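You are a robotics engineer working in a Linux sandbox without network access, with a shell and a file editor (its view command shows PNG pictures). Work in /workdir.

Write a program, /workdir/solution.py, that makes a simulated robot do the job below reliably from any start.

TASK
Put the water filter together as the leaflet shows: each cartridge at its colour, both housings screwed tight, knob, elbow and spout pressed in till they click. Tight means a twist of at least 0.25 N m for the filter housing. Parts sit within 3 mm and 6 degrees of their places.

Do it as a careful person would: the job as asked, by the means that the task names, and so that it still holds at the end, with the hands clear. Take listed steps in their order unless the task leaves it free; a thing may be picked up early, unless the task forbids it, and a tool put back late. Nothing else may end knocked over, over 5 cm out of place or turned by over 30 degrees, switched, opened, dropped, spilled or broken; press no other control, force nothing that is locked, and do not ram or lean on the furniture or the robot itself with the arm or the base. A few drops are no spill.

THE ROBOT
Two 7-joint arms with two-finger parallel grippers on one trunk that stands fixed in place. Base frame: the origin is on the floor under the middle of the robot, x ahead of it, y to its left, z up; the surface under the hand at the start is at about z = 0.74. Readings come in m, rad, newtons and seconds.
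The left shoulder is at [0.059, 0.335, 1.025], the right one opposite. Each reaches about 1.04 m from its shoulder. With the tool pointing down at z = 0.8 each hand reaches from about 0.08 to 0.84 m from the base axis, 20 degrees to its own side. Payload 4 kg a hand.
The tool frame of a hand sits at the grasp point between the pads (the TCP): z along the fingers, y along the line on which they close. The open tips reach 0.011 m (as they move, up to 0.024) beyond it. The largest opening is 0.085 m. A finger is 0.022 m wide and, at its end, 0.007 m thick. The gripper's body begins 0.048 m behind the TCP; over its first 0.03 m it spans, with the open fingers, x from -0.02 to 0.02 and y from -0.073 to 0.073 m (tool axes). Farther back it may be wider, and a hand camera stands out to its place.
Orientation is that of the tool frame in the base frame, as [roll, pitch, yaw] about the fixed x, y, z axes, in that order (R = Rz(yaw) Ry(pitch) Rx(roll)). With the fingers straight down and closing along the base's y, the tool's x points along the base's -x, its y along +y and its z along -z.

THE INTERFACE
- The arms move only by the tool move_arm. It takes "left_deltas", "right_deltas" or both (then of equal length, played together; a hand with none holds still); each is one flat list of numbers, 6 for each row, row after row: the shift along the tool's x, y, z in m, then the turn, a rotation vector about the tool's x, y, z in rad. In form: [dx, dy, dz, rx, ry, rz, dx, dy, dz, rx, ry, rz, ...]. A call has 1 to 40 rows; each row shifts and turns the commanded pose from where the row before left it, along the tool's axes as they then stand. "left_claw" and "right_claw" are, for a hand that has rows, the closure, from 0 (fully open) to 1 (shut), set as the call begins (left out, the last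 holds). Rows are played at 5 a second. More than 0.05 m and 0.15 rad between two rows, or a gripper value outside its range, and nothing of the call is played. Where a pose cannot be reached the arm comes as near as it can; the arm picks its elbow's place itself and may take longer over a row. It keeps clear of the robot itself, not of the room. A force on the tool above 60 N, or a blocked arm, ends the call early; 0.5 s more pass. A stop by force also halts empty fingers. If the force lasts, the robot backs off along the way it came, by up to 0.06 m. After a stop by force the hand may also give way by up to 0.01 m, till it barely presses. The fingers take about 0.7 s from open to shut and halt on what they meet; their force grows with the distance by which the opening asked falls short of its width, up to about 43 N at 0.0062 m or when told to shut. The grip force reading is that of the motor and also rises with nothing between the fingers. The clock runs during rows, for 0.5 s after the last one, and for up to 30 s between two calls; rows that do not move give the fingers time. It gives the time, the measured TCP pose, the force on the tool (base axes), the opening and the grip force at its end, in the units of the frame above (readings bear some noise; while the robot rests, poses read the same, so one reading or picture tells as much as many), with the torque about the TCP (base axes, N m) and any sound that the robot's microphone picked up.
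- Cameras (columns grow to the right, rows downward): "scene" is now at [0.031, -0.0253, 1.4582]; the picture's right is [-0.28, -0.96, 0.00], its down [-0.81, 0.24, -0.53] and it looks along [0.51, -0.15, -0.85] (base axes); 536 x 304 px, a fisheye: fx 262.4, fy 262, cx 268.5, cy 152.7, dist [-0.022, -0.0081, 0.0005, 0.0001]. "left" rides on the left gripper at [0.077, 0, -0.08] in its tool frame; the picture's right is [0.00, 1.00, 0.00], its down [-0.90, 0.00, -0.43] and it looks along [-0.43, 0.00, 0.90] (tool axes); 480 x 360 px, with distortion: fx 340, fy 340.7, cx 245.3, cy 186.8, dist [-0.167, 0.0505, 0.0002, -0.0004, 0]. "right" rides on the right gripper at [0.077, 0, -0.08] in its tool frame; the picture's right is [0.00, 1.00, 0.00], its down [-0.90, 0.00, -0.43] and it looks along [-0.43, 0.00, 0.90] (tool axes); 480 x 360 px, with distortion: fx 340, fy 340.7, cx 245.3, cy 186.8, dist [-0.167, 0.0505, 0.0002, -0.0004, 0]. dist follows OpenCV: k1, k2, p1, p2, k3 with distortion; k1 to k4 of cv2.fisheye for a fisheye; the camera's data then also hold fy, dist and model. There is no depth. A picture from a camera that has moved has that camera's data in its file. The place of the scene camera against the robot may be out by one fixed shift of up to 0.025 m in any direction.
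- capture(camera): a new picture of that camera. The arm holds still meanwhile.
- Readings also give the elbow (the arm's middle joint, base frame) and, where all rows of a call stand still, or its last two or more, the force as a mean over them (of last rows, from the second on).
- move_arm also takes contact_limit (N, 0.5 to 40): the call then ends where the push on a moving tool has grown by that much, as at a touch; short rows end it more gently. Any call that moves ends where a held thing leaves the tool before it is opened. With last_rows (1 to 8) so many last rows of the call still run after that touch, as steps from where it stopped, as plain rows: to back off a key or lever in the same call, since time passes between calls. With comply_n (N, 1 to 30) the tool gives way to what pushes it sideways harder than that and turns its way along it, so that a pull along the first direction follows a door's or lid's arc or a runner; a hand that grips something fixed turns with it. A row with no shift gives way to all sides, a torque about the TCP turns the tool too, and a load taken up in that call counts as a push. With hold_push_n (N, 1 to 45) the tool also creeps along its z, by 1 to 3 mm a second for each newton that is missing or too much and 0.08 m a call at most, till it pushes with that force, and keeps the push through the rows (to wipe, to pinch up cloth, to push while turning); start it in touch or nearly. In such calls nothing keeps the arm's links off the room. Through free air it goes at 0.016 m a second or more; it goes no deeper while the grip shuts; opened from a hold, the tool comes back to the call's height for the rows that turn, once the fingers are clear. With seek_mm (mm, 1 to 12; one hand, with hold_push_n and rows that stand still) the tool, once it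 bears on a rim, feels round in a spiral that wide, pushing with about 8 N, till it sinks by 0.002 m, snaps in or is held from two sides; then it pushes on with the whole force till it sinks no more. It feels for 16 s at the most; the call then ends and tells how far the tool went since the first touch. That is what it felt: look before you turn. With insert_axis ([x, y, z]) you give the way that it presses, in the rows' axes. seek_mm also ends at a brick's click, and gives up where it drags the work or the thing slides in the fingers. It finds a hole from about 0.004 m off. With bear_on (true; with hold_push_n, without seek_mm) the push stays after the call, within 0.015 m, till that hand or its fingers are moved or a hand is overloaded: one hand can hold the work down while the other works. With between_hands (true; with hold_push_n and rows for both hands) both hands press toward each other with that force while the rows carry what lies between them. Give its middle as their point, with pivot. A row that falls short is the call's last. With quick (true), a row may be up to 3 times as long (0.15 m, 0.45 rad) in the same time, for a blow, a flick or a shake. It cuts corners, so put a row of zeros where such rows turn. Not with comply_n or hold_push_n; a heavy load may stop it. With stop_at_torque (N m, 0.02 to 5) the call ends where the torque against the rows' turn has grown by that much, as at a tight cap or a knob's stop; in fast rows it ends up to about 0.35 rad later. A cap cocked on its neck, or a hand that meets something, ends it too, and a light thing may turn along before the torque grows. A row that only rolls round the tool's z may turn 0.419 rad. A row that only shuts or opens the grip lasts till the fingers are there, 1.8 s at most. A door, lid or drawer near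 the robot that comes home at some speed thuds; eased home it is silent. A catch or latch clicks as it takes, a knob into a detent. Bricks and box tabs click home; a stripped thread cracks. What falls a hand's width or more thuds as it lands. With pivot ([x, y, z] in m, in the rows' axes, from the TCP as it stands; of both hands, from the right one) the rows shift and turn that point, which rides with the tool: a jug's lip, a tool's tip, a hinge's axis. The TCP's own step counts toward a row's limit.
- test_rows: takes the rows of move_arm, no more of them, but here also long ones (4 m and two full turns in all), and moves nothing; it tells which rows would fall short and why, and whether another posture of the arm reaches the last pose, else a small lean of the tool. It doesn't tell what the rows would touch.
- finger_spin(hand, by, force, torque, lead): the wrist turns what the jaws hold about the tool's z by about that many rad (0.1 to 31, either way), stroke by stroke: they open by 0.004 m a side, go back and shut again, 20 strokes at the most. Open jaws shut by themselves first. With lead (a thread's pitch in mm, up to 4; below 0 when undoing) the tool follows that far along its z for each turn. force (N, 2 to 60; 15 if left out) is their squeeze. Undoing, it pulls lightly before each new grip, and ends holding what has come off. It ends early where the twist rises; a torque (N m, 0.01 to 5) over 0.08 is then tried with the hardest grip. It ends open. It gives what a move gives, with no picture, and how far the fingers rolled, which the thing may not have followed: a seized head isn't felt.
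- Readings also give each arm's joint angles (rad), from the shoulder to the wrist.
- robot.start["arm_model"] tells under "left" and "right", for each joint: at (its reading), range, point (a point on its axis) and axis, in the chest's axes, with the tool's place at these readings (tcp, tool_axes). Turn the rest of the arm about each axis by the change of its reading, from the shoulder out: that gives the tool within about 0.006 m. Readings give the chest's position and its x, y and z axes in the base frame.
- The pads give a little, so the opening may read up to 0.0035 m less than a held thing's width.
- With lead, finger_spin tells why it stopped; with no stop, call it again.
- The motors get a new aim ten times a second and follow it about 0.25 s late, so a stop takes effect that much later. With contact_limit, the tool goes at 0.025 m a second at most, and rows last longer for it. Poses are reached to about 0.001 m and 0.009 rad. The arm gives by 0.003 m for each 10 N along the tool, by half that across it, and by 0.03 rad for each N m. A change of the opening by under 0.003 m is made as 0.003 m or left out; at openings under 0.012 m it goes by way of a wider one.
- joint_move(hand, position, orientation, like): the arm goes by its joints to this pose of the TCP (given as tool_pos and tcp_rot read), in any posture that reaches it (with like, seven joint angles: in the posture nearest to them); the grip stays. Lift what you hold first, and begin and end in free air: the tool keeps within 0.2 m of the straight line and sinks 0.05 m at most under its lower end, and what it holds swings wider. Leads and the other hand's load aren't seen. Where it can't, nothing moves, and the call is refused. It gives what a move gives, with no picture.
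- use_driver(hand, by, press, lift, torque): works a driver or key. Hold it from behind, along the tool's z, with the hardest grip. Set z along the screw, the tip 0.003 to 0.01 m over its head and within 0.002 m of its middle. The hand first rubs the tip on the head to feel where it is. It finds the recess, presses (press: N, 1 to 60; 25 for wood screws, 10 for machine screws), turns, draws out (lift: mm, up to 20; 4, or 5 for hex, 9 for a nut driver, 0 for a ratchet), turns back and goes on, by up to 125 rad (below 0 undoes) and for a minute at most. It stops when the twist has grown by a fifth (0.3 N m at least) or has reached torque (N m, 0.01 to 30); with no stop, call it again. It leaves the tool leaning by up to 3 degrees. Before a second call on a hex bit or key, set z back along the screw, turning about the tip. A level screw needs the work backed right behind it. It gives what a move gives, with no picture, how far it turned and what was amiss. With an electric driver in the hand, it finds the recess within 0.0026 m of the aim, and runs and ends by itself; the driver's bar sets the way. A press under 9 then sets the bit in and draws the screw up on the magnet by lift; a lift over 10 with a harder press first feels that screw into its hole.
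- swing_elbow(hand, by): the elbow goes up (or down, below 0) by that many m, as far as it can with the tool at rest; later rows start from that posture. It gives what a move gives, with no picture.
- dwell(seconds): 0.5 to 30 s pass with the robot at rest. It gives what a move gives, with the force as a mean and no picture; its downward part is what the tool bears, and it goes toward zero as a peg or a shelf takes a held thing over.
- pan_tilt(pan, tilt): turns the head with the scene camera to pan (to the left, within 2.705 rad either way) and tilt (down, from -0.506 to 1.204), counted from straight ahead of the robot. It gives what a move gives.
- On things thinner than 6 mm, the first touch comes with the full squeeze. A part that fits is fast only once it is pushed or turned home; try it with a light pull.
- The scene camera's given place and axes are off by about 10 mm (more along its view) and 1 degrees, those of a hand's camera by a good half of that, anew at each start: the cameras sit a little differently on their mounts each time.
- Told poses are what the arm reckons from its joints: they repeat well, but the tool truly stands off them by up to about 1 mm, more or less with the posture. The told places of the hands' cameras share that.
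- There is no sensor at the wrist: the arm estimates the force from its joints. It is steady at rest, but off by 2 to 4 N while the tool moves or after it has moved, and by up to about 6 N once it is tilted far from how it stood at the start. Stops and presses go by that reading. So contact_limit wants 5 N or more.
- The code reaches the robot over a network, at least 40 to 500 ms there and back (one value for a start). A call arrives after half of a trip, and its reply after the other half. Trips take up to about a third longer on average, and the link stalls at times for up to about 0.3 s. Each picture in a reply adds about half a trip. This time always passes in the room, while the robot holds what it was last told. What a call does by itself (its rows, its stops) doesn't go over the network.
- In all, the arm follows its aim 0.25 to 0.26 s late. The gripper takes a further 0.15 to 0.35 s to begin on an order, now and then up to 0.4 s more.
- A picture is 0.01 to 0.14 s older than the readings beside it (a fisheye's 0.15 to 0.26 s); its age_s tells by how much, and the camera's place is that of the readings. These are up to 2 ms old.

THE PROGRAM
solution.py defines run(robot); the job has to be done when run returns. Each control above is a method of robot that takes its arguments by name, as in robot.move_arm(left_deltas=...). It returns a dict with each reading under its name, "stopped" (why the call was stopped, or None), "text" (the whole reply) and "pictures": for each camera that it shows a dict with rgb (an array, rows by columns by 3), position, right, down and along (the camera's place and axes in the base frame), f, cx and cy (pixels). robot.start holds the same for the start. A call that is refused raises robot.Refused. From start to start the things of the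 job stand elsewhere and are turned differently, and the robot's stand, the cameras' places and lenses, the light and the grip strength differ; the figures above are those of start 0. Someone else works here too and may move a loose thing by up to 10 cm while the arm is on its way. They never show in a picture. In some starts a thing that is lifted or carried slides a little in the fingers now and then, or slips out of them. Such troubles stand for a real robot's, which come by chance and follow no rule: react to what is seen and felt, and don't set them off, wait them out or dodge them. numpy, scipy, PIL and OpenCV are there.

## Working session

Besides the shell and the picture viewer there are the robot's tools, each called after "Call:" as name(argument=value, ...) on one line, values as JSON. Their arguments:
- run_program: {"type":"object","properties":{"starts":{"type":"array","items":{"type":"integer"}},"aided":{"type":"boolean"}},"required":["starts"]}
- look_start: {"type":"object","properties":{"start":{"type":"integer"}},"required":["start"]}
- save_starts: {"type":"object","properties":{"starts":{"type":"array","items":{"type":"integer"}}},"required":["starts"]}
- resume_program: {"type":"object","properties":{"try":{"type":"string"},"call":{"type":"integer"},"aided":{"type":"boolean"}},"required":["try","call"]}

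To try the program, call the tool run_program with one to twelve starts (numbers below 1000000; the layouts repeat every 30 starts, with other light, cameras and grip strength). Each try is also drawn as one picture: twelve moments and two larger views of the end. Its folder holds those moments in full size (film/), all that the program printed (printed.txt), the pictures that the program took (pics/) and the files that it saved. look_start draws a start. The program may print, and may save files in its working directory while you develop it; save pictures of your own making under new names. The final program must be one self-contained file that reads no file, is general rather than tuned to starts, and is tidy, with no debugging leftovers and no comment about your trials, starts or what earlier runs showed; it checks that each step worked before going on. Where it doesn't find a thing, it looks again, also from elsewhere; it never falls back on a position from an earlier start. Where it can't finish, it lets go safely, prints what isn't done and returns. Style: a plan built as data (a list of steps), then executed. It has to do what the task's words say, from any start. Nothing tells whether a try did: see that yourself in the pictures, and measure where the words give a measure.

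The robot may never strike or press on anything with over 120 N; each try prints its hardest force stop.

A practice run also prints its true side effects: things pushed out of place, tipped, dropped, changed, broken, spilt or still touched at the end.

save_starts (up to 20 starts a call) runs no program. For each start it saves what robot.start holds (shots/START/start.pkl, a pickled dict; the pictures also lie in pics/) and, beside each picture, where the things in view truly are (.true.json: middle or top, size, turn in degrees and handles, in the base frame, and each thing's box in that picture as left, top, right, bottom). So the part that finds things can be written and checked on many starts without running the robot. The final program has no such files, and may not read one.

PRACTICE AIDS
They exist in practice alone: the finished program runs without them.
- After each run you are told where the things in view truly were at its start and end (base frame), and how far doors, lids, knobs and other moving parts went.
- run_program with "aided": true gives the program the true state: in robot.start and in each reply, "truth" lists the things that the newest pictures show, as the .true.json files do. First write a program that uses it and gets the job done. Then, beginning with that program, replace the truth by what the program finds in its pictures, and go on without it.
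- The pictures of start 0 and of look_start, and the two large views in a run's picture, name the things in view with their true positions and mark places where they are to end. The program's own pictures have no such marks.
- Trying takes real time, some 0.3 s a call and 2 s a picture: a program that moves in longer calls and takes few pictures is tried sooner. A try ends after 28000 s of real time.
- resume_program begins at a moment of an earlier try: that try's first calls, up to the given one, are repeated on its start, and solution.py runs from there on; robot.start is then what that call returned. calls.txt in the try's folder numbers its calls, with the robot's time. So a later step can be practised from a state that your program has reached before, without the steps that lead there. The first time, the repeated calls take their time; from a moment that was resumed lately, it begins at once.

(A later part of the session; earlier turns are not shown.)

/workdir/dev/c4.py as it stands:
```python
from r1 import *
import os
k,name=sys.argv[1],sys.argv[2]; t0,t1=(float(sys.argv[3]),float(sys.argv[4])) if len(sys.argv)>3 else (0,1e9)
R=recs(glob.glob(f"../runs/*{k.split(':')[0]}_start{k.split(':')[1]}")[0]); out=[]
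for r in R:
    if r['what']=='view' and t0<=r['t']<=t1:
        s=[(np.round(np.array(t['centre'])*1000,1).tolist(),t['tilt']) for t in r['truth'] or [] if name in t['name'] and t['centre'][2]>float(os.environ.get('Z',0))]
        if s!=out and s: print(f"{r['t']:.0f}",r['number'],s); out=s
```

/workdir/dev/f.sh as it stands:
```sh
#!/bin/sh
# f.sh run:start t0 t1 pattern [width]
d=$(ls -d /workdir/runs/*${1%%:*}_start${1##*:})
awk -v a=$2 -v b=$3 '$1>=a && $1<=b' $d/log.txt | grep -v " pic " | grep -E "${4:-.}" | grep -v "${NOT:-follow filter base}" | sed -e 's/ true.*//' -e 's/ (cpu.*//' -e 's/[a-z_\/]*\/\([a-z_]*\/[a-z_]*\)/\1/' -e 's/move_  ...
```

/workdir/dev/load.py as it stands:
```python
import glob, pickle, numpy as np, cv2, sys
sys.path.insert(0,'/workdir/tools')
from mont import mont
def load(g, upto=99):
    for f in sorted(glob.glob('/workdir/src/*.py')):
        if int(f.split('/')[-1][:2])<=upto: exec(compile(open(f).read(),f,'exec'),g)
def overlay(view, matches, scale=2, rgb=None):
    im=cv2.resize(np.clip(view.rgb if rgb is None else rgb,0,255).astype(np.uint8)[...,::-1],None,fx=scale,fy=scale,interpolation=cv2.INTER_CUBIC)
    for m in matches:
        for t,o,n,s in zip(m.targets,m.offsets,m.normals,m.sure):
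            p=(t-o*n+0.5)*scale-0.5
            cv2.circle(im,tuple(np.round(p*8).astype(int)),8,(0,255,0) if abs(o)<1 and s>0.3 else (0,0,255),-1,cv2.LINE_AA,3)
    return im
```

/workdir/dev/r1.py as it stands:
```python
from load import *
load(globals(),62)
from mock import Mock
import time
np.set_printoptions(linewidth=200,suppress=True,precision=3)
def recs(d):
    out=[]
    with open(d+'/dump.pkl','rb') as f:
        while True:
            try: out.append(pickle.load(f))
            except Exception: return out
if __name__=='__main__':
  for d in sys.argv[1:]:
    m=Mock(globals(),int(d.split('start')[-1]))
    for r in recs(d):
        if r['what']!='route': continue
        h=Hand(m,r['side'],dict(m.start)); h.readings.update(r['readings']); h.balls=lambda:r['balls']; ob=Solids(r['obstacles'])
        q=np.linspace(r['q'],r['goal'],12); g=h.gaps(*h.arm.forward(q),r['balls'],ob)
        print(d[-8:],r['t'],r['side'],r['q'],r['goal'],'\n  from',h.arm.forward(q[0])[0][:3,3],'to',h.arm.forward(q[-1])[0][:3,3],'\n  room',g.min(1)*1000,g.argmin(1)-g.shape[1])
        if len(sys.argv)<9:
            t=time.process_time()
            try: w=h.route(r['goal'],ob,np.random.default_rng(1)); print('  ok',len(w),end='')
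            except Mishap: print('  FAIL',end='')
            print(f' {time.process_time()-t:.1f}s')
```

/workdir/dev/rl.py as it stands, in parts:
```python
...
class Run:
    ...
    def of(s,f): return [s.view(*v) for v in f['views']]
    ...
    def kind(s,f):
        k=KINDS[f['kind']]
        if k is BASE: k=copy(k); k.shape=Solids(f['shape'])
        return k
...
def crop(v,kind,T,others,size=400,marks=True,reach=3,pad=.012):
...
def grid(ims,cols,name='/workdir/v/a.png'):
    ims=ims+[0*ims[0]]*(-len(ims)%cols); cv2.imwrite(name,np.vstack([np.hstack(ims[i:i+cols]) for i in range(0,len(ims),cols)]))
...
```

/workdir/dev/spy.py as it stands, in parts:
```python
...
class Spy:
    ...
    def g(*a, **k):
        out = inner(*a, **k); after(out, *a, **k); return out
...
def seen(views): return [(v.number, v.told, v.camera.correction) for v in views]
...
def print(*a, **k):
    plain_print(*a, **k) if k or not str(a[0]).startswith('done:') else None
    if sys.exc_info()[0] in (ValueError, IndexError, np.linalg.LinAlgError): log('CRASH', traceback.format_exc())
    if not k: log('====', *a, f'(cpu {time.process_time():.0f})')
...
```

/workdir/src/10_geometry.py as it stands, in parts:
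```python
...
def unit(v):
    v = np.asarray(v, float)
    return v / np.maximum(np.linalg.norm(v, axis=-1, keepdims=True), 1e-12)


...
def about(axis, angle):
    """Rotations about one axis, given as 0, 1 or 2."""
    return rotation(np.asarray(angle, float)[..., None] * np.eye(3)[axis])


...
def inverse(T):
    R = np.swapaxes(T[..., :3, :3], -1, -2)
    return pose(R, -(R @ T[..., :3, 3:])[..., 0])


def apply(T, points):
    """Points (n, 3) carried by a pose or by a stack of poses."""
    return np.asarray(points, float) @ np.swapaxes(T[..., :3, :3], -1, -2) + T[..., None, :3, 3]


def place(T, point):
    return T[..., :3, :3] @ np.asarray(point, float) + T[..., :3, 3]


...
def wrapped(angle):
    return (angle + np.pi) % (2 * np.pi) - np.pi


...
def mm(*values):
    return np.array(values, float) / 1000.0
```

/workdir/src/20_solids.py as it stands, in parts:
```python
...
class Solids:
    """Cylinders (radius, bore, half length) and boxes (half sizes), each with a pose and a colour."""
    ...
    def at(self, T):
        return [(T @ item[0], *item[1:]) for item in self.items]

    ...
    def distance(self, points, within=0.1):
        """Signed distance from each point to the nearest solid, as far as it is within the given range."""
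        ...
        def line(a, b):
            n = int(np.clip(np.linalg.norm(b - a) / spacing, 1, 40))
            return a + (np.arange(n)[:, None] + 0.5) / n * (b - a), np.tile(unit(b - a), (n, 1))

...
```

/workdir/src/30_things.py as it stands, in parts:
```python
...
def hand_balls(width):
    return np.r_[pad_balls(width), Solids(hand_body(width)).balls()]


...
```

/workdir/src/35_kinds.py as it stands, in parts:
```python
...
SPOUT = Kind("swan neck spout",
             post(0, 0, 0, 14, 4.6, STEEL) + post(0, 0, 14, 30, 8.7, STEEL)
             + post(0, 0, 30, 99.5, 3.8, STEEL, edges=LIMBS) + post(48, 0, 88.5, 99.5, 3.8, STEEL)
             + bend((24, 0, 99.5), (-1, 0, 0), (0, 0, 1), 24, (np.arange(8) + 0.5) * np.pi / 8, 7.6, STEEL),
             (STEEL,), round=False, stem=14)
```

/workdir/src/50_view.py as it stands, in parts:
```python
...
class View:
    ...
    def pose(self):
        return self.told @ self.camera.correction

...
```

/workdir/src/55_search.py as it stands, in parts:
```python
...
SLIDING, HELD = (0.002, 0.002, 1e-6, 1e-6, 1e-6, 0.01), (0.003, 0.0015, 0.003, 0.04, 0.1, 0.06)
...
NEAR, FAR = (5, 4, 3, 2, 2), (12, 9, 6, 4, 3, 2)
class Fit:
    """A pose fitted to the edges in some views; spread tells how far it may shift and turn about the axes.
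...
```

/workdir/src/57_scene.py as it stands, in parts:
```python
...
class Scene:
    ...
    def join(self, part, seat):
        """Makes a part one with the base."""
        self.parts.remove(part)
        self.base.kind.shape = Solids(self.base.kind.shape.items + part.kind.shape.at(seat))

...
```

View /workdir/v/a.png

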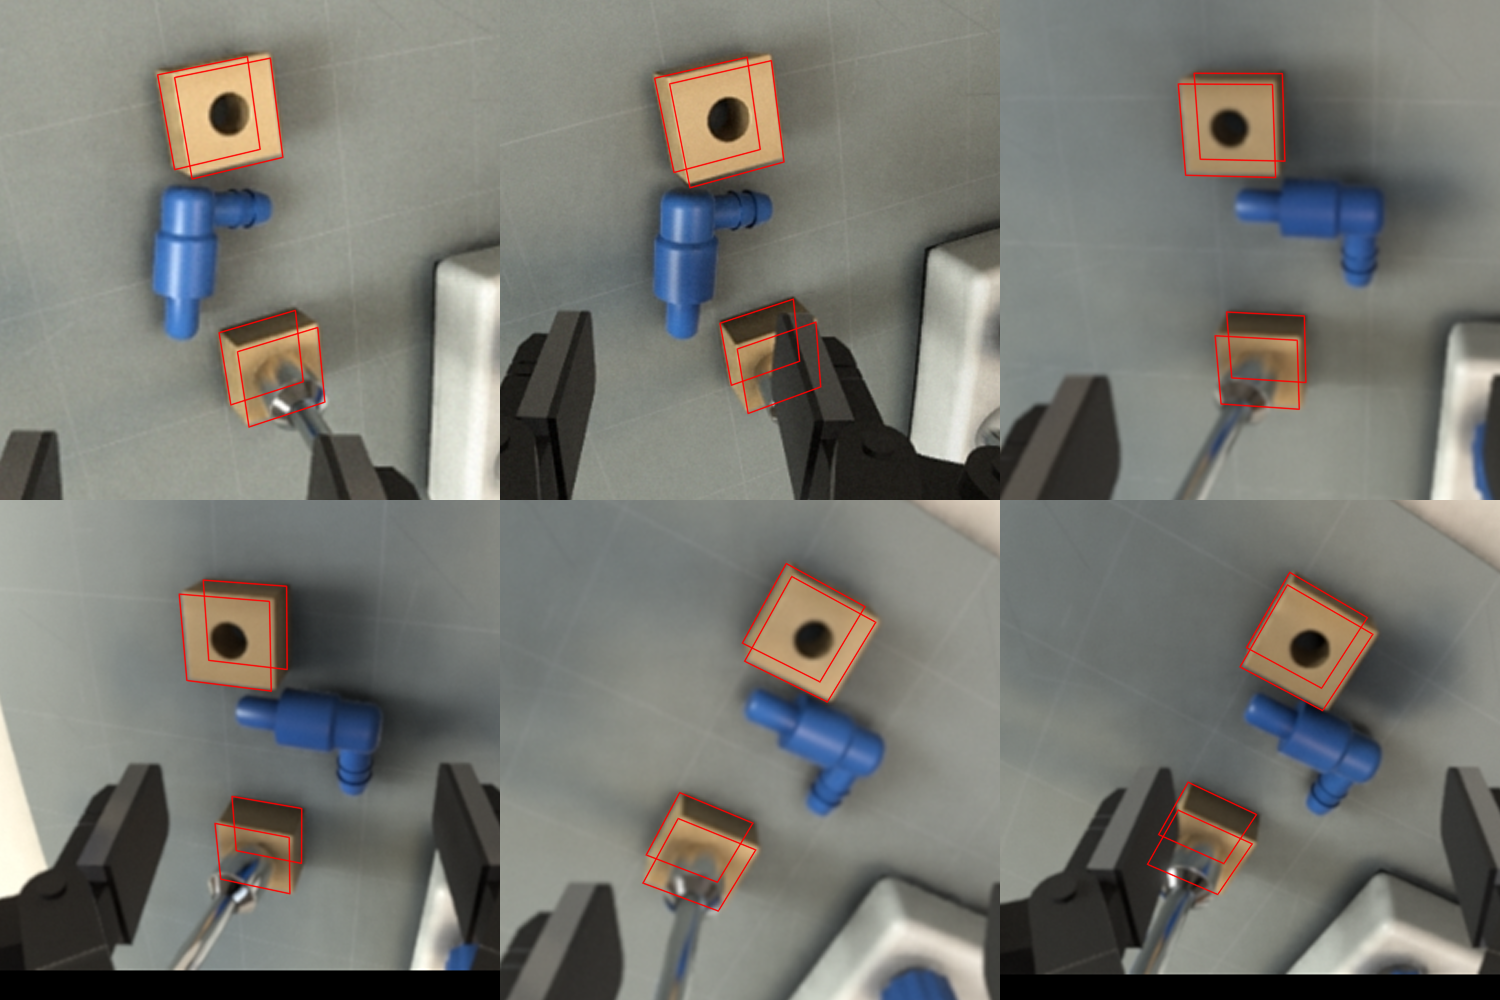

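```bash
cd /workdir/dev; export OMP_NUM_THREADS=1 OPENBLAS_NUM_THREADS=1; cat > c6.py <<'E'
from rl import *
# c6.py run:start word view x y z width : nearest solids to the hand at a logged position
R=Run(sys.argv[1]); w,n=sys.argv[2],int(sys.argv[3]); p=mm(*map(float,sys.argv[4:7])); width=float(sys.argv[7])/1000
f=max([f for f in R.follows if w in f['kind'] and f['views'][-1][0]==n],key=lambda f:f['share'])
B=[g for g in R.follows if g['kind']=='filter base' and g['t']<=f['t']]; B=B[-1]['out'] if B else R.scene['B']
T=R.views[n]['tool'].copy(); T[:3,3]=place(B,p); D=R.scene['D']
print('tool axes in board',np.round(D[:3,:3].T@T[:3,:3],2).T.tolist(),'part',np.round(place(inverse(D),place(f['out'],R.kind(f).middle))*1000,1))
b=hand_balls(width); P=apply(T,b[:,:3]); out=[]
for tag,items in (('o',f['others']),('part',R.kind(f).shape.at(f['out']))):
  for it in items:
    S=Solids([it]); d=S.distance(P,0.06)-b[:,3]; k=d.argmin()
    out.append((round(d[k]*1000,1),tag,np.round(place(inverse(D),S.T[0,:3,3])*1000).tolist(),np.round(S.half[0]*1000).tolist(),'ball',np.round(b[k,:4]*1000).tolist()))
for o in sorted(out)[:4]: print(*o)
E
python3 c6.py 019:199 elbow 137 221.2 -63.4 57.6 41.2; python3 c6.py 019:186 elbow 113 164.5 -86.8 39.6 67;  python3 c6.py 019:186 elbow 113 163 -88 43 32; ./f.sh 019:199 1345 1700 "feel L [78] |shut|====" 110 | head -24; python3 c4.py 019:199 spout 0 1400 | tail -3;  grep "spout" ../runs/019_start199/log.txt | head -2 | cut -c1-150
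```

```text
tool axes in board [[-0.2, -0.98, 0.03], [-0.94, 0.2, 0.27], [-0.27, 0.03, -0.96]] part [200.  -74.4  19.6]
12.0 o [-255.0, -110.0, 15.0] [28.0, 6.0, 4.0] ball [0.0, 0.0, -307.0, 48.0]
12.0 o [-170.0, -110.0, 15.0] [28.0, 6.0, 4.0] ball [0.0, 0.0, -307.0, 48.0]
12.0 o [-105.0, 20.0, 52.0] [11.0, 11.0, 8.0] ball [0.0, 0.0, -307.0, 48.0]
12.0 o [-45.0, 16.0, 46.0] [26.0, 26.0, 2.0] ball [0.0, 0.0, -307.0, 48.0]
tool axes in board [[0.02, -1.0, -0.0], [-0.97, -0.02, -0.25], [0.24, 0.01, -0.97]] part [168.3 -81.9  19.3]
2.0 o [0.0, -20.0, 11.0] [300.0, 140.0, 0.0] ball [7.0, 37.0, 14.0, 3.0]
2.5 o [0.0, -20.0, 5.0] [300.0, 140.0, 6.0] ball [7.0, 37.0, 14.0, 3.0]
6.4 o [190.0, -115.0, 19.0] [13.0, 13.0, 8.0] ball [7.0, -37.0, 14.0, 3.0]
11.7 part [154.0, -89.0, 21.0] [7.0, 7.0, 7.0] ball [7.0, 37.0, 14.0, 3.0]
tool axes in board [[0.02, -1.0, -0.0], [-0.97, -0.02, -0.25], [0.24, 0.01, -0.97]] part [168.3 -81.9  19.3]
-5.0 part [154.0, -89.0, 21.0] [7.0, 7.0, 7.0] ball [0.0, 19.0, 20.0, 3.0]
-3.5 part [153.0, -77.0, 18.0] [5.0, 5.0, 12.0] ball [-7.0, 19.0, 20.0, 3.0]
-1.3 part [182.0, -90.0, 21.0] [5.0, 5.0, 7.0] ball [0.0, -19.0, 20.0, 3.0]
2.2 o [190.0, -115.0, 19.0] [13.0, 13.0, 8.0] ball [7.0, -19.0, 20.0, 3.0]
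1354.0 ==== elbow clicked into the blue port: the left hand met something on its way to the inlet elbow
1386.9 ==== elbow clicked into the blue port: the left hand met something on its way to the inlet elbow
1421.9 ==== elbow clicked into the blue port: the left hand met something on its way to the inlet elbow
1456.5 ==== elbow clicked into the blue port: the left hand met something on its way to the inlet elbow
1492.7 ==== elbow clicked into the blue port: the left hand met something on its way to the inlet elbow
1525.7 ==== elbow clicked into the blue port: the left hand met something on its way to the inlet elbow
1560.5 ==== elbow clicked into the blue port: the left hand met something on its way to the inlet elbow
1596.4 # 662 close_in/shut L 1 left_claw=1 | p 219.0 -60.0 40.6 | F -2.1 -1.2 2.3 | w 17.7 g47 
1622.3 # 674 close_in/shut R 1 right_claw=1 | p 54.4 200.5 227.4 | F 1.7 2.3 3.5 | w 14.9 g47 
1236 131 [([668.0, 202.0, 816.0], 7)]
1273 134 [([667.0, 202.0, 816.0], 8)]
1394 148 [([666.0, 202.0, 816.0], 9)]
 122.3   find swan neck spout 16 rating 0.59 ERR -0.3 0.4 -3.7 tilt 4.2/4 yaw 0.3 true 674 200 817
1770.0   follow swan neck spout take/close_in/locate/track [194] share 0.82 n 95 moved 0.2 0.4 -0.9 2.0deg ERR -0.1 -1.2 -3.6 tilt 6.0/6 yaw -1.9 true
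```

```bash
cd /workdir/dev; export OMP_NUM_THREADS=1 OPENBLAS_NUM_THREADS=1; python3 c6.py 019:199 elbow 137 218.5 -63 46 41.2; ./f.sh 019:199 1310 1700 "feel|elbow" 130 | head -12; grep -h "#  *541 " ../runs/019_start199/log.txt | cut -c1-250; ls ../runs/019_start199/; grep -n "541\|^57[0-9]" ../runs/019_start199/calls.txt | head -12 | cut -c1-250
```

```text
tool axes in board [[-0.2, -0.98, 0.03], [-0.94, 0.2, 0.27], [-0.27, 0.03, -0.96]] part [200.  -74.4  19.6]
5.9 o [0.0, -20.0, 11.0] [300.0, 140.0, 0.0] ball [-7.0, -24.0, 19.0, 3.0]
6.4 o [0.0, -20.0, 5.0] [300.0, 140.0, 6.0] ball [-7.0, -24.0, 19.0, 3.0]
6.5 o [230.0, -36.0, 128.0] [4.0, 4.0, 6.0] ball [-44.0, 9.0, -103.0, 11.0]
6.7 o [222.0, -36.0, 133.0] [4.0, 4.0, 6.0] ball [-44.0, 9.0, -103.0, 11.0]
1310.3 inlet elbow locate [136] share 0.78 n 58 moved 0.8 -0.3 -0.6 2.4deg ERR 0.4 0.9 1.0 tilt 97.4/91 yaw -1.6
1314.4 # 539 feel L 13 c8 | p 228.0 -66.0 77.2 | F -1.3 -0.6 1.4 | w 41.2 g0 
1314.4 inlet elbow locate [136, 137] share 0.86 n 143 moved -0.1 -0.1 -1.6 11.6deg ERR 0.3 0.8 -0.4 tilt 88.7/91 yaw 0.9
1317.5 # 541 feel L 8 c8 | p 221.2 -63.4 57.6 | F -2.3 -0.4 3.6 | w 41.2 g0 STOP 8
1317.5 ==== elbow clicked into the blue port: the left hand met something on its way to the inlet elbow
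1338.3 find inlet elbow 3 rating 0.59 ERR 0.6 1.0 -0.3 tilt 90.8/91 yaw -0.4
1346.3 inlet elbow locate [141] share 0.88 n 64 moved -0.3 -0.3 -0.6 4.1deg ERR 0.3 0.7 -0.9 tilt 86.9/91 yaw 1.4
1350.7 # 554 feel L 14 c8 | p 227.7 -60.5 74.1 | F -2.9 -0.5 1.8 | w 41.2 g0 
1350.7 inlet elbow locate [141, 142] share 0.87 n 147 moved 0.0 -0.0 -0.1 1.5deg ERR 0.3 0.7 -1.0 tilt 85.6/91 yaw 2.0
1354.0 # 556 feel L 8 c8 | p 221.9 -61.1 50.6 | F -2.3 0.0 2.4 | w 41.2 g0 STOP 8
1354.0 ==== elbow clicked into the blue port: the left hand met something on its way to the inlet elbow
1371.8 find inlet elbow 3 rating 0.58 ERR 0.5 1.0 -0.1 tilt 91.0/91 yaw -0.3
1317.5 # 541 take/close_in/feel/play L move_ 8 contact_limit=8.00 | p 221.2 -63.4 57.6 | F -2.3 -0.4 3.6 | M 0.13 -0.21 0.12 | w 41.2 g0 STOP stopped in row 8 (left hand): the force on the tool changed by as much 
calls.txt
dump.pkl
film
film.png
log.txt
pics
printed.txt
solution.py
541:541 1322.1 s joint_move
570:570 1389.0 s move_arm
571:571 1391.2 s joint_move
572:572 1394.0 s joint_move
573:573 1394.3 s capture
574:574 1400.0 s joint_move
575:575 1402.8 s joint_move
576:576 1403.1 s capture
577:577 1406.3 s joint_move
578:578 1406.7 s capture
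579:579 1411.4 s move_arm
635:635 1541.0 s joint_move
```

```bash
cd /workdir/dev; export OMP_NUM_THREADS=1 OPENBLAS_NUM_THREADS=1; python3 - <<'E'
from r1 import *
for s in 199,186,194,207,184,205:
    R=recs(f'../runs/019_start{s}'); out=[]; line=[]
    for r in R:
        if r['what']=='view':
            for t in r['truth'] or []:
                if 'spout' in t['name']:
                    x=(*np.round(np.array(t['centre'])*1000).astype(int).tolist(),t['tilt'],round(t['yaw']))
                    if not out or np.abs(np.subtract(x,out)).max()>1: line.append(f"{r['t']:.0f}:{x}"); out=x
    print(s,*line[:14])
E
```

```text
199 4:(674, 200, 817, 4, 90) 187:(675, 202, 816, 6, 91) 646:(673, 202, 816, 6, 94) 873:(671, 203, 816, 7, 99) 1156:(669, 203, 816, 7, 99) 1273:(667, 202, 816, 8, 98) 1429:(669, 202, 816, 7, 99) 1567:(677, 202, 816, 7, 93) 1613:(676, 202, 816, 6, 91) 1749:(674, 202, 816, 6, 93) 1789:(624, 116, 906, 3, 91) 1796:(620, 116, 870, 2, 91) 1801:(622, 116, 870, 2, 88) 1828:(623, 117, 850, 0, 88)
186 7:(674, 300, 817, 4, 90) 172:(675, 302, 816, 6, 91) 257:(675, 302, 816, 7, 94) 439:(673, 302, 816, 6, 94) 714:(671, 303, 816, 7, 99) 959:(669, 303, 816, 7, 98)
194 4:(674, 200, 817, 4, 90) 157:(675, 202, 816, 6, 90) 405:(674, 202, 816, 6, 92) 486:(673, 202, 816, 6, 94) 618:(672, 202, 816, 6, 97) 905:(670, 203, 816, 7, 99) 1417:(621, 116, 903, 5, 105) 1424:(619, 115, 868, 5, 107) 1429:(618, 116, 869, 2, 103) 1434:(619, 116, 868, 1, 100) 1462:(619, 117, 850, 0, 99)
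207 3:(676, -250, 817, 4, -90) 154:(675, -252, 816, 6, -89) 341:(676, -252, 816, 6, -86) 510:(678, -252, 816, 6, -84) 592:(679, -252, 816, 7, -82) 800:(681, -252, 816, 7, -82) 2351:(727, -168, 905, 2, -83) 2358:(723, -167, 869, 1, -91) 2363:(723, -168, 868, 1, -94) 2385:(723, -167, 850, 0, -94)
184 3:(674, 150, 817, 4, 90) 151:(675, 152, 816, 6, 90) 390:(674, 152, 816, 6, 92) 794:(677, 153, 816, 8, 97) 1112:(671, 152, 816, 7, 99) 1217:(669, 153, 816, 7, 99) 1741:(620, 66, 904, 3, 96) 1747:(620, 67, 869, 1, 93) 1752:(620, 66, 870, 2, 90) 1771:(621, 67, 850, 0, 91)
205 3:(674, 100, 817, 4, 90) 171:(675, 102, 816, 6, 90) 345:(674, 102, 816, 6, 92) 767:(674, 102, 816, 6, 94)
```

```bash
cd /workdir/dev; export OMP_NUM_THREADS=1 OPENBLAS_NUM_THREADS=1; ./f.sh 019:194 1378 1465 "spout|feel|push|shut" 160; ./f.sh 019:207 2322 2390 "spout" 160; python3 - <<'E'
from rl import *
out=[]
for k in range(30):
    d=pickle.load(open(f'/workdir/data/fit{k}.pkl','rb'))
    ps=d['parts'] if isinstance(d,dict) else d
    for n,T in ps:
        if 'elbow' in n and T is not None and abs(T[2,2])<.5: out.append(np.degrees(np.arcsin([-T[2,0],T[2,2]])))
print(np.round(out).astype(int).tolist(),np.median(out,axis=0))
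E
```

```text
1399.1 swan neck spout locate [150] share 0.82 n 100 moved 3.2 2.8 -0.5 3.9deg ERR 8.8 -0.3 -2.7 tilt 6.7/7 yaw -11.9
1403.2 # 608 feel R 14 c8 | p 196.2 5.0 95.1 | F 1.1 -1.6 1.7 | w 32.0 g0 
1403.2 swan neck spout locate [150, 151] share 0.83 n 179 moved -0.9 -0.2 0.1 3.1deg ERR 7.9 -0.5 -2.5 tilt 7.1/7 yaw -14.5
1406.0 # 610 feel R 7 c8 | p 192.9 -16.2 67.3 | F -0.2 -0.6 0.5 | w 32.0 g0 
1407.5 # 611 close_in/shut R 1 right_claw=1 | p 193.5 -16.3 71.7 | F 0.7 -1.4 4.1 | w 8.0 g57 
1417.3 swan neck spout mg [152, 153] share 0.69 n 160 moved 0.3 1.0 -1.0 2.4deg ERR 4.1 1.6 -0.3 tilt 0.8/5 yaw -20.1
1423.8 # 618 feel R 8 c8 | p 103.9 31.4 120.9 | F 0.0 -1.0 0.2 | w 8.0 g57 
1423.8 swan neck spout mg [154, 155] share 0.61 n 142 moved 2.2 -0.9 -0.8 5.7deg ERR 6.5 2.0 -2.5 tilt 3.9/5 yaw -15.3
1428.9 # 621 feel R 1 c8 | p 105.2 33.2 121.1 | F -0.2 -1.6 1.7 | w 8.0 g57 
1428.9 swan neck spout mg [156, 157] share 0.73 n 164 moved -1.9 0.6 0.3 3.5deg ERR 4.7 1.6 -1.6 tilt 1.6/2 yaw -12.4
1434.1 # 624 feel R 1 c8 | p 105.7 33.5 121.2 | F -0.8 -2.8 1.4 | w 8.0 g57 
1434.1 swan neck spout mg [158, 159] share 0.75 n 164 moved 0.4 0.1 -0.4 0.3deg ERR 5.1 1.5 -0.6 tilt 0.3/1 yaw -12.7
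1439.3 # 627 feel R 1 c8 | p 105.1 33.9 121.4 | F -0.7 -2.9 1.2 | w 8.0 g57 
1441.0 # 628 feel R 5 c8 | p 106.0 33.4 104.5 | F 0.2 -2.3 6.0 | w 8.0 g56 
1442.0 # 629 insert/push R 1 | p 106.2 33.4 104.4 | F -1.1 -3.5 8.2 | w 8.0 g57 
1442.9 # 630 insert/push R 1 | p 106.1 33.4 104.4 | F -0.7 -3.0 9.3 | w 8.0 g57 
1443.8 # 631 insert/push R 1 | p 106.1 33.4 104.3 | F -1.7 -3.2 11.8 | w 8.0 g57 
1444.8 # 632 insert/push R 1 | p 106.2 33.4 104.3 | F -1.9 -3.6 13.1 | w 8.0 g57 
1445.7 # 633 insert/push R 1 | p 106.2 33.5 104.3 | F -1.2 -3.8 14.9 | w 8.0 g57 
1446.7 # 634 insert/push R 1 | p 106.2 33.5 104.2 | F -1.5 -4.2 16.6 | w 8.0 g57 
1447.6 # 635 insert/push R 1 | p 106.3 33.5 104.2 | F -1.9 -4.4 17.6 | w 8.0 g57 
1448.5 # 636 insert/push R 1 | p 106.2 33.6 104.1 | F -2.0 -4.1 20.0 | w 8.0 g56 
1449.5 # 637 insert/push R 1 | p 106.3 33.6 104.1 | F -2.3 -4.7 21.1 | w 8.0 g57 
1450.4 # 638 insert/push R 1 | p 106.3 33.7 104.0 | F -3.6 -5.4 23.7 | w 8.0 g57 
1451.3 # 639 insert/push R 1 | p 106.0 33.9 102.8 | F -2.3 -5.1 23.5 | w 8.0 g56 HEARD snap
1452.3 # 640 insert/push R 1 | p 106.0 33.7 102.9 | F 1.4 -2.2 6.2 | w 8.0 g58 
1461.9 swan neck spout inspect [160, 161] share 0.71 n 122 moved -5.2 -0.8 -1.3 13.1deg ERR 1.3 0.0 -3.5 tilt 1.5/0 yaw 1.0
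1461.9 swan neck spout inspect [160, 161] share 0.71 n 127 moved -4.5 -0.6 -1.5 10.9deg ERR 1.8 -0.1 -3.0 tilt 0.7/0 yaw -1.0
1461.9 ==== spout clicked into the chrome port: the swan neck spout is not home
1461.9 swan neck spout inspect [162, 163] share 0.73 n 131 moved -1.1 -1.2 -1.3 2.3deg ERR 0.2 -1.3 -2.9 tilt 1.0/0 yaw 0.5
1461.9 swan neck spout inspect [162, 163] share 0.67 n 116 moved -4.5 0.6 -2.3 12.2deg ERR 1.2 1.1 -2.4 tilt 0.3/0 yaw 0.2
1461.9 ==== spout clicked into the chrome port: the swan neck spout is not home
1461.9 swan neck spout inspect [164, 165] share 0.72 n 132 moved -0.2 -0.1 -0.1 0.3deg ERR 0.0 -1.4 -2.9 tilt 1.1/0 yaw 0.8
1461.9 swan neck spout inspect [164, 165] share 0.59 n 103 moved -0.4 0.4 -0.1 1.0deg ERR 5.2 0.8 -0.2 tilt 0.4/0 yaw -11.0
1461.9 ==== spout clicked into the chrome port: the swan neck spout is not home
1461.9 swan neck spout inspect [166, 167] share 0.73 n 133 moved 0.2 0.2 0.3 0.6deg ERR 0.2 -1.2 -2.6 tilt 1.4/0 yaw 0.3
1461.9 swan neck spout inspect [166, 167] share 0.58 n 101 moved -0.4 0.2 -0.0 1.1deg ERR 5.2 0.8 -0.1 tilt 0.5/0 yaw -10.9
1461.9 ==== spout clicked into the chrome port: the swan neck spout is not home
1461.9 swan neck spout inspect [168, 169] share 0.72 n 131 moved -0.0 -0.1 0.0 0.1deg ERR 0.2 -1.2 -2.6 tilt 1.4/0 yaw 0.3
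1461.9 swan neck spout inspect [168, 169] share 0.73 n 128 moved -4.9 -1.2 -1.6 11.4deg ERR 0.8 -0.7 -1.6 tilt 0.9/0 yaw -0.6
1461.9 ==== spout clicked into the chrome port: the swan neck spout is not home
1461.9 swan neck spout inspect [170, 171] share 0.71 n 126 moved -0.1 0.8 -1.3 1.3deg ERR 0.7 0.0 -2.9 tilt 0.4/0 yaw 0.6
1461.9 swan neck spout inspect [170, 171] share 0.69 n 119 moved -4.7 0.3 -2.4 12.5deg ERR 1.0 0.7 -2.4 tilt 0.6/0 yaw 0.6
1461.9 ==== spout clicked into the chrome port: the swan neck spout is not home
1461.9 swan neck spout inspect [172, 173] share 0.74 n 134 moved -0.7 -1.5 -0.0 1.3deg ERR 0.0 -1.4 -3.0 tilt 1.0/0 yaw 0.8
1461.9 swan neck spout inspect [172, 173] share 0.59 n 104 moved -0.4 0.2 -0.2 1.1deg ERR 5.2 0.7 -0.2 tilt 0.5/0 yaw -10.9
1461.9 ==== spout clicked into the chrome port: the swan neck spout is not home
1461.9 swan neck spout inspect [174, 175] share 0.72 n 133 moved 0.2 0.2 0.3 0.7deg ERR 0.3 -1.2 -2.7 tilt 1.4/0 yaw 0.3
1461.9 swan neck spout inspect [174, 175] share 0.69 n 119 moved -4.6 0.3 -2.1 12.4deg ERR 1.0 0.7 -2.1 tilt 1.2/0 yaw 0.5
1461.9 ==== spout clicked into the chrome port: the swan neck spout is not home
1461.9 swan neck spout inspect [176, 177] share 0.71 n 123 moved 0.5 1.3 -0.2 1.4deg ERR 0.7 0.1 -2.9 tilt 0.3/0 yaw 0.4
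1461.9 swan neck spout inspect [176, 177] share 0.62 n 108 moved -0.4 0.4 -0.1 1.0deg ERR 5.3 0.9 -0.2 tilt 0.4/0 yaw -11.0
1461.9 ==== spout clicked into the chrome port: the swan neck spout is not home
1461.9 swan neck spout inspect [178, 179] share 0.71 n 121 moved -0.1 0.0 0.1 0.3deg ERR 0.7 0.1 -2.8 tilt 0.3/0 yaw 0.5
1461.9 swan neck spout inspect [178, 179] share 0.58 n 101 moved -0.4 0.3 -0.1 1.0deg ERR 5.2 0.8 -0.1 tilt 0.3/0 yaw -10.9
1461.9 ==== spout clicked into the chrome port: the swan neck spout is not home
2336.6 swan neck spout locate [163] share 0.57 n 70 moved -2.4 -3.3 -0.3 1.4deg ERR -8.1 -1.5 -0.9 tilt 4.5/7 yaw -8.0
2340.2 swan neck spout locate [163, 164] share 0.82 n 186 moved 4.9 0.8 -1.7 8.6deg ERR -3.4 -0.6 -2.6 tilt 8.4/7 yaw -11.2
2351.3 swan neck spout mg [165, 166] share 0.65 n 147 moved 2.6 -0.1 0.2 8.1deg ERR -2.1 -0.8 -0.9 tilt 2.0/2 yaw -2.9
2358.2 swan neck spout mg [167, 168] share 0.73 n 144 moved 0.4 -0.3 -0.8 2.9deg ERR -1.4 -0.7 -2.2 tilt 1.0/1 yaw -0.1
2363.2 swan neck spout mg [169, 170] share 0.73 n 142 moved 0.2 -0.0 0.0 0.2deg ERR -1.9 -0.2 -2.4 tilt 0.5/1 yaw -0.4
2385.2 swan neck spout inspect [171, 172] share 0.75 n 95 moved -0.1 0.3 -0.3 0.8deg ERR -0.5 -0.7 -2.7 tilt 1.1/0 yaw -0.1
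2385.2 swan neck spout inspect [171, 172] share 0.79 n 101 moved 0.4 2.1 -0.2 0.9deg ERR 0.1 0.9 -1.8 tilt 0.9/0 yaw -0.1
2385.2 ==== done: spout clicked into the chrome port
[[-14, 2], [-53, -2], [-35, -16], [-46, -3], [-14, 1], [-15, 4], [-11, 2], [-5, 0], [-3, -2], [-12, -1], [-14, 2], [1, 24], [-9, -4], [-13, 5], [-8, 2], [-8, 2], [29, 1], [-4, -3], [-12, 2], [-12, 5], [-6, -22], [-5, -6], [-5, -1], [82, 0], [-20, 5], [-13, 3]] [-11.18461453   1.2352602 ]
```

```bash
cd /workdir/dev; export OMP_NUM_THREADS=1 OPENBLAS_NUM_THREADS=1; python3 rl.py 019:194 spout 151 spout 155 spout 159 spout 163
```

```text
(no output)
```

View /workdir/v/a.png

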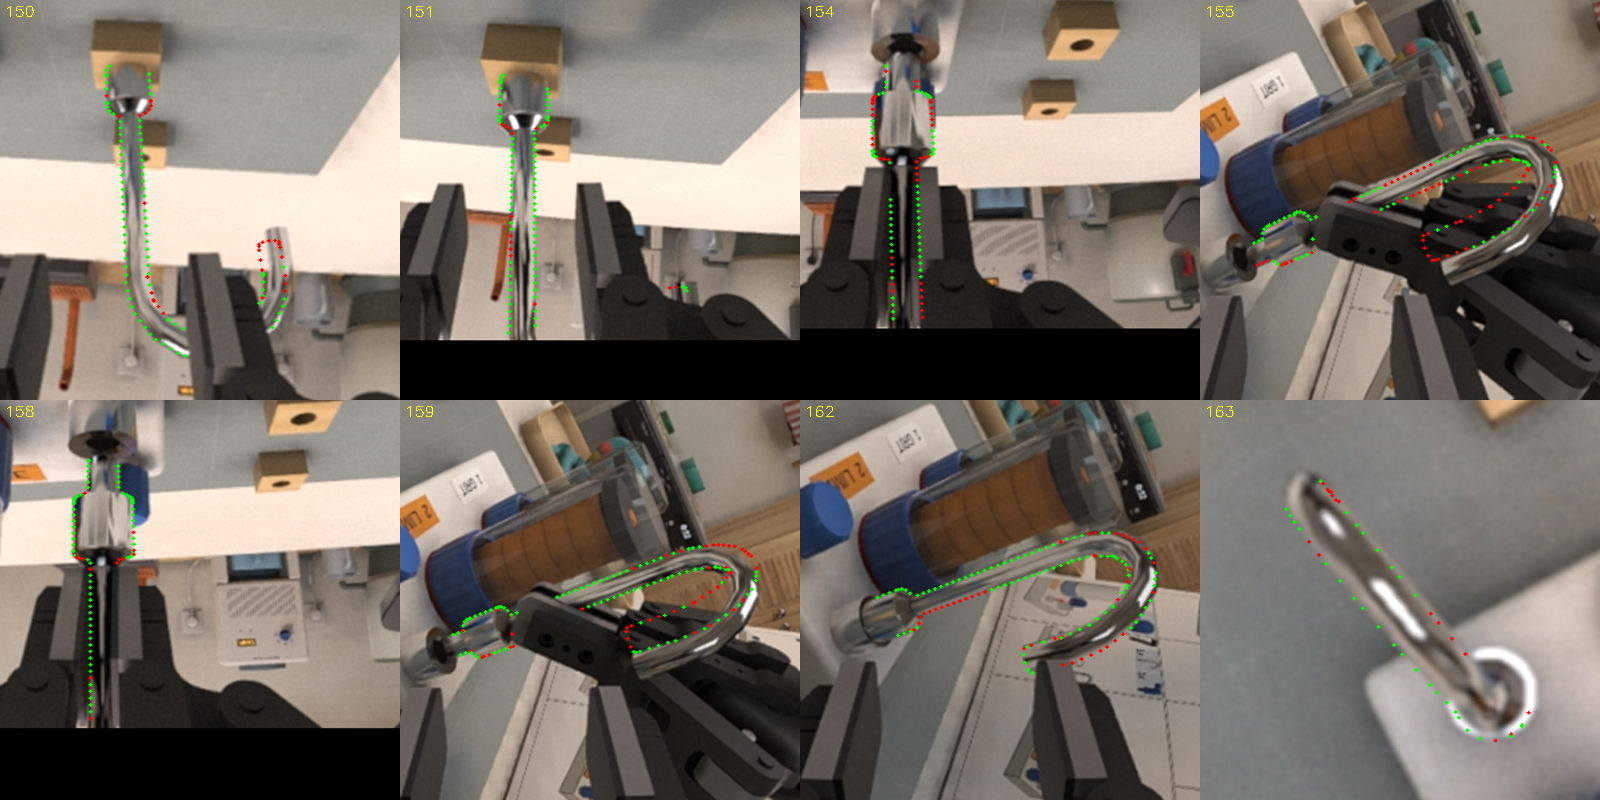

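```bash
cd /workdir/dev; export OMP_NUM_THREADS=1 OPENBLAS_NUM_THREADS=1; cat > t9.py <<'E'
from rl import *
ch=np.random.default_rng(0); K=copy(SPOUT); K.middle=K.middle*[0,0,1]
for d in sorted(glob.glob('../runs/01[789]_start*')):
    R=Run(d[8:11]+':'+d.split('start')[1]); seen=set()
    for f in R.follows:
        if 'spout' in f['kind'] and 'line_up' in f['where'] and f['views'][-1][0] not in seen:
            seen.add(f['views'][-1][0]); V=R.of(f); tr=[t for v in V for t in v.truth if 'spout' in t['name']][0]
            ye=lambda T: np.degrees(wrapped(np.arctan2(T[1,0],T[0,0])-np.radians(tr['yaw'])))
            fits=[Fit(K,f['out']@pose(about(2,a)),V,f['others'],HELD,NEAR,f['axes']) for a in (-.3,-.2,-.1,0,.1,.2,.3)]
            e=place(inverse(f['out']),V[-1].eye)-K.middle
            print(d[8:],V[-1].number,f"az {np.degrees(np.arctan2(e[1],e[0])):.0f} was {ye(f['out']):.0f}",' '.join(f"{ye(g.T):.0f}:{g.share:.2f}"+'*'*(g.share==max(h.share for h in fits)) for g in fits))
E
python3 t9.py
```

```text
Traceback (most recent call last):
  File "/workdir/dev/t9.py", line 11, in <module>
    print(d[8:],V[-1].number,f"az {np.degrees(np.arctan2(e[1],e[0])):.0f} was {ye(f['out']):.0f}",' '.join(f"{ye(g.T):.0f}:{g.share:.2f}"+'*'*(g.share==max(h.share for h in fits)) for g in fits))
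                                                                                                  ~~~~~~~~^^^^^^^^^^^^^^^^^^^^^^^^^^^^^^^^^^^^^^^^^^^^^^^^^^^^^^^^^^^^^^^^^^^^^^^^^^^^^^^^^^^^^^^^
  File "/workdir/dev/t9.py", line 11, in <genexpr>
    print(d[8:],V[-1].number,f"az {np.degrees(np.arctan2(e[1],e[0])):.0f} was {ye(f['out']):.0f}",' '.join(f"{ye(g.T):.0f}:{g.share:.2f}"+'*'*(g.share==max(h.share for h in fits)) for g in fits))
                                                                                                                                          ~~~^^~~~~~~~~~~~~~~~~~~~~~~~~~~~~~~~~~~~~
TypeError: can't multiply sequence by non-int of type 'numpy.bool'
```

```bash
cd /workdir/dev; export OMP_NUM_THREADS=1 OPENBLAS_NUM_THREADS=1; sed -i "s/'\*'\*(g.share==max(h.share for h in fits))/'*'*int(g.share==max(h.share for h in fits))/" t9.py; python3 t9.py
```

```text
017_start65 20 az -1 was 0 -16:0.77* -10:0.72 -7:0.76 0:0.70 9:0.68 12:0.72 17:0.76
017_start65 22 az -1 was 1 -17:0.61 -11:0.67 -6:0.70 1:0.73* 5:0.71 13:0.68 19:0.60
017_start73 36 az -157 was -1 -18:0.63 -10:0.67 -5:0.64 -1:0.69 5:0.67 8:0.69 21:0.72*
017_start73 38 az -159 was 1 -12:0.68 -10:0.69 -7:0.69 1:0.75 5:0.66 11:0.79* 21:0.76
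017_start73 40 az -158 was 1 -16:0.66 -7:0.77 -4:0.74 1:0.75 6:0.74 11:0.78* 22:0.77
017_start90 36 az 0 was 1 -13:0.77 -9:0.79 -5:0.78 1:0.82* 8:0.78 13:0.75 18:0.79
017_start90 38 az -0 was 1 -17:0.61 -11:0.68 -2:0.70 1:0.79* 5:0.69 11:0.65 20:0.61
017_start90 40 az -0 was 1 -17:0.61 -11:0.67 -7:0.74 0:0.78* 5:0.71 11:0.73 20:0.67
017_start90 42 az 0 was 1 -17:0.65 -7:0.73 -7:0.75 1:0.80* 5:0.71 13:0.68 20:0.62
017_start90 44 az -0 was 1 -17:0.61 -8:0.75 -1:0.68 1:0.76* 5:0.71 14:0.63 20:0.60
018_start125 179 az -44 was -0 -16:0.59 -11:0.63 -5:0.63 -1:0.64 4:0.66* 10:0.62 18:0.59
018_start125 181 az -44 was 1 -17:0.68* -10:0.62 -3:0.62 1:0.64 6:0.62 11:0.67 18:0.63
018_start125 183 az -42 was -2 -18:0.70 -12:0.73 -10:0.73 -1:0.72 3:0.74* 8:0.71 14:0.71
018_start125 185 az -44 was -4 -16:0.77 -13:0.80 -8:0.79 -3:0.82* 2:0.79 6:0.77 12:0.81
018_start125 187 az -39 was -9 -24:0.79 -16:0.80 -14:0.80 -9:0.82 -3:0.84* 3:0.83 8:0.80
018_start128 284 az 153 was -2 -20:0.64 -13:0.64 -7:0.63 -2:0.69* 4:0.65 9:0.64 9:0.64
018_start128 286 az 151 was -0 -16:0.66 -10:0.63 -6:0.64 0:0.72* 4:0.70 10:0.70 16:0.59
018_start128 288 az 152 was 0 -16:0.66 -10:0.64 -6:0.64 0:0.76* 4:0.66 10:0.64 16:0.60
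019_start184 220 az -48 was -4 -21:0.74 -12:0.73 -8:0.72 -1:0.76 3:0.78 7:0.79 12:0.80*
019_start184 222 az -48 was -1 -16:0.73 -10:0.69 -7:0.75* -1:0.73 2:0.71 10:0.72 17:0.73
019_start184 224 az -44 was -2 -19:0.67 -13:0.65 -6:0.71 -2:0.74* 2:0.72 9:0.72 14:0.73
019_start194 153 az -17 was -20 -38:0.71* -33:0.70 -26:0.67 -21:0.68 -15:0.67 -11:0.69 -3:0.65
019_start194 155 az -22 was -15 -32:0.69 -25:0.62 -22:0.61 -16:0.64 -8:0.67 -1:0.78* 3:0.70
019_start194 157 az -22 was -12 -31:0.73 -24:0.75 -18:0.69 -12:0.72 -6:0.68 -2:0.78* 6:0.75
019_start194 159 az -19 was -13 -31:0.73 -25:0.76 -18:0.72 -13:0.74 -6:0.72 -2:0.80* 5:0.76
019_start199 197 az -17 was -3 -21:0.64 -12:0.65 -10:0.66 -2:0.68 -0:0.71* 7:0.61 11:0.61
019_start199 199 az -20 was -1 -19:0.73 -11:0.71 -9:0.71 -2:0.75* 5:0.67 9:0.66 18:0.66
019_start199 201 az -17 was -1 -18:0.78 -15:0.79* -11:0.75 -1:0.76 4:0.69 9:0.74 15:0.67
019_start207 166 az 153 was -3 -19:0.58 -12:0.59 -7:0.63 -2:0.65* 4:0.62 8:0.61 9:0.60
019_start207 168 az 158 was -0 -18:0.63 -10:0.65 -9:0.65 0:0.72* 9:0.62 9:0.62 18:0.52
019_start207 170 az 163 was -0 -16:0.61 -15:0.60 -9:0.65 -0:0.73* 4:0.57 9:0.59 14:0.57
```

```bash
cd /workdir/dev; export OMP_NUM_THREADS=1 OPENBLAS_NUM_THREADS=1; cat > t10.py <<'E'
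from rl import *
ch=np.random.default_rng(0); K=copy(SPOUT); K.middle=mm(0,0,10); ims=[]
for d in sorted(glob.glob('../runs/01[789]_start*')):
    R=Run(d[8:11]+':'+d.split('start')[1]); n=0
    for f in R.follows:
        if 'spout' in f['kind'] and 'inspect' in f['where'] and n<1:
          n+=1
          for v in R.of(f):
            tr=[t for t in v.truth if 'spout' in t['name']]
            if not tr: continue
            tr=tr[0]; ye=lambda T: np.degrees(wrapped(np.arctan2(T[1,0],T[0,0])-np.radians(tr['yaw'])))
            T0=pose(about(2,np.radians(tr['yaw'])),f['out'][:3,3])
            fits=[Fit(K,T0@pose(about(2,a)),[v],f['others'],(.0005,.0005,.001,.01,.01,.1),NEAR) for a in (-.3,-.2,-.1,0,.1,.2,.3)]
            e=unit(place(inverse(f['out']),v.eye)-mm(24,0,110))
            print(d[8:],v.number,f"az {np.degrees(np.arctan2(e[1],e[0])):.0f} el {np.degrees(np.arcsin(e[2])):.0f}",' '.join(f"{ye(g.T):.0f}:{g.share:.2f}"+'*'*int(g.share==max(h.share for h in fits)) for g in fits))
            if e[2]>.7: ims.append(crop(v,K,T0,f['others'],marks=False))
grid(ims[:8],4)
E
python3 t10.py
```

```text
017_start65 23 az 1 el 24 -17:0.56 -11:0.63 -4:0.65 -0:0.77* 2:0.56 10:0.61 18:0.59
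017_start65 24 az 168 el 18 -16:0.66 -11:0.69 -5:0.73 -0:0.85* 8:0.68 13:0.67 19:0.69
017_start73 41 az 138 el 15 -4:0.75 -4:0.75 -1:0.75* -1:0.74 7:0.64 10:0.65 22:0.60
017_start73 42 az -158 el 10 -18:0.62 -9:0.68 -1:0.85* -0:0.79 5:0.80 9:0.72 15:0.82
017_start90 45 az -179 el 12 -19:0.66 -17:0.65 -2:0.83 -1:0.89* 1:0.86 12:0.72 19:0.68
017_start90 46 az 1 el 26 -17:0.51 -9:0.59 -3:0.61 -1:0.75* 8:0.68 9:0.55 19:0.49
018_start125 188 az -54 el 8 -16:0.82 -13:0.76 -7:0.82 -2:0.89 -2:0.90* 9:0.79 14:0.78
018_start125 189 az 103 el 16 -18:0.88 -14:0.86 -7:0.81 2:0.90 2:0.90 2:0.91 2:0.92*
018_start128 289 az 155 el 22 -15:0.54 -9:0.62 0:0.86 1:0.88* 10:0.60 10:0.60 23:0.44
018_start128 290 az -89 el 5 -10:0.84 -8:0.81 -7:0.85 -6:0.86* 3:0.84 21:0.84 22:0.84
019_start184 226 az -53 el 10 -21:0.62 -15:0.74 -6:0.77 -1:0.87 -1:0.87* 10:0.73 15:0.74
019_start184 227 az 51 el 16 -17:0.70 -13:0.74 -8:0.72 -0:0.85* 5:0.74 8:0.75 13:0.68
019_start194 160 az -176 el 81 -10:0.31 -5:0.34 -2:0.36 4:0.72* 6:0.48 10:0.52 16:0.35
019_start194 161 az -37 el 13 -18:0.65 -11:0.68 -6:0.70 -1:0.71 7:0.73 12:0.73 13:0.74*
019_start199 202 az -158 el 83 -11:0.33 -9:0.32 -7:0.43 2:0.82* 8:0.46 8:0.55 10:0.46
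019_start199 203 az -19 el 10 -20:0.69 -12:0.71 -7:0.74 -2:0.80* 5:0.68 9:0.68 17:0.66
019_start207 171 az 175 el 82 -9:0.43 -8:0.41 -7:0.49 3:0.71* 10:0.48 8:0.49 8:0.41
019_start207 172 az 163 el 27 -16:0.65 -9:0.68 -9:0.68 -0:0.87* 9:0.65 9:0.64 18:0.51
```

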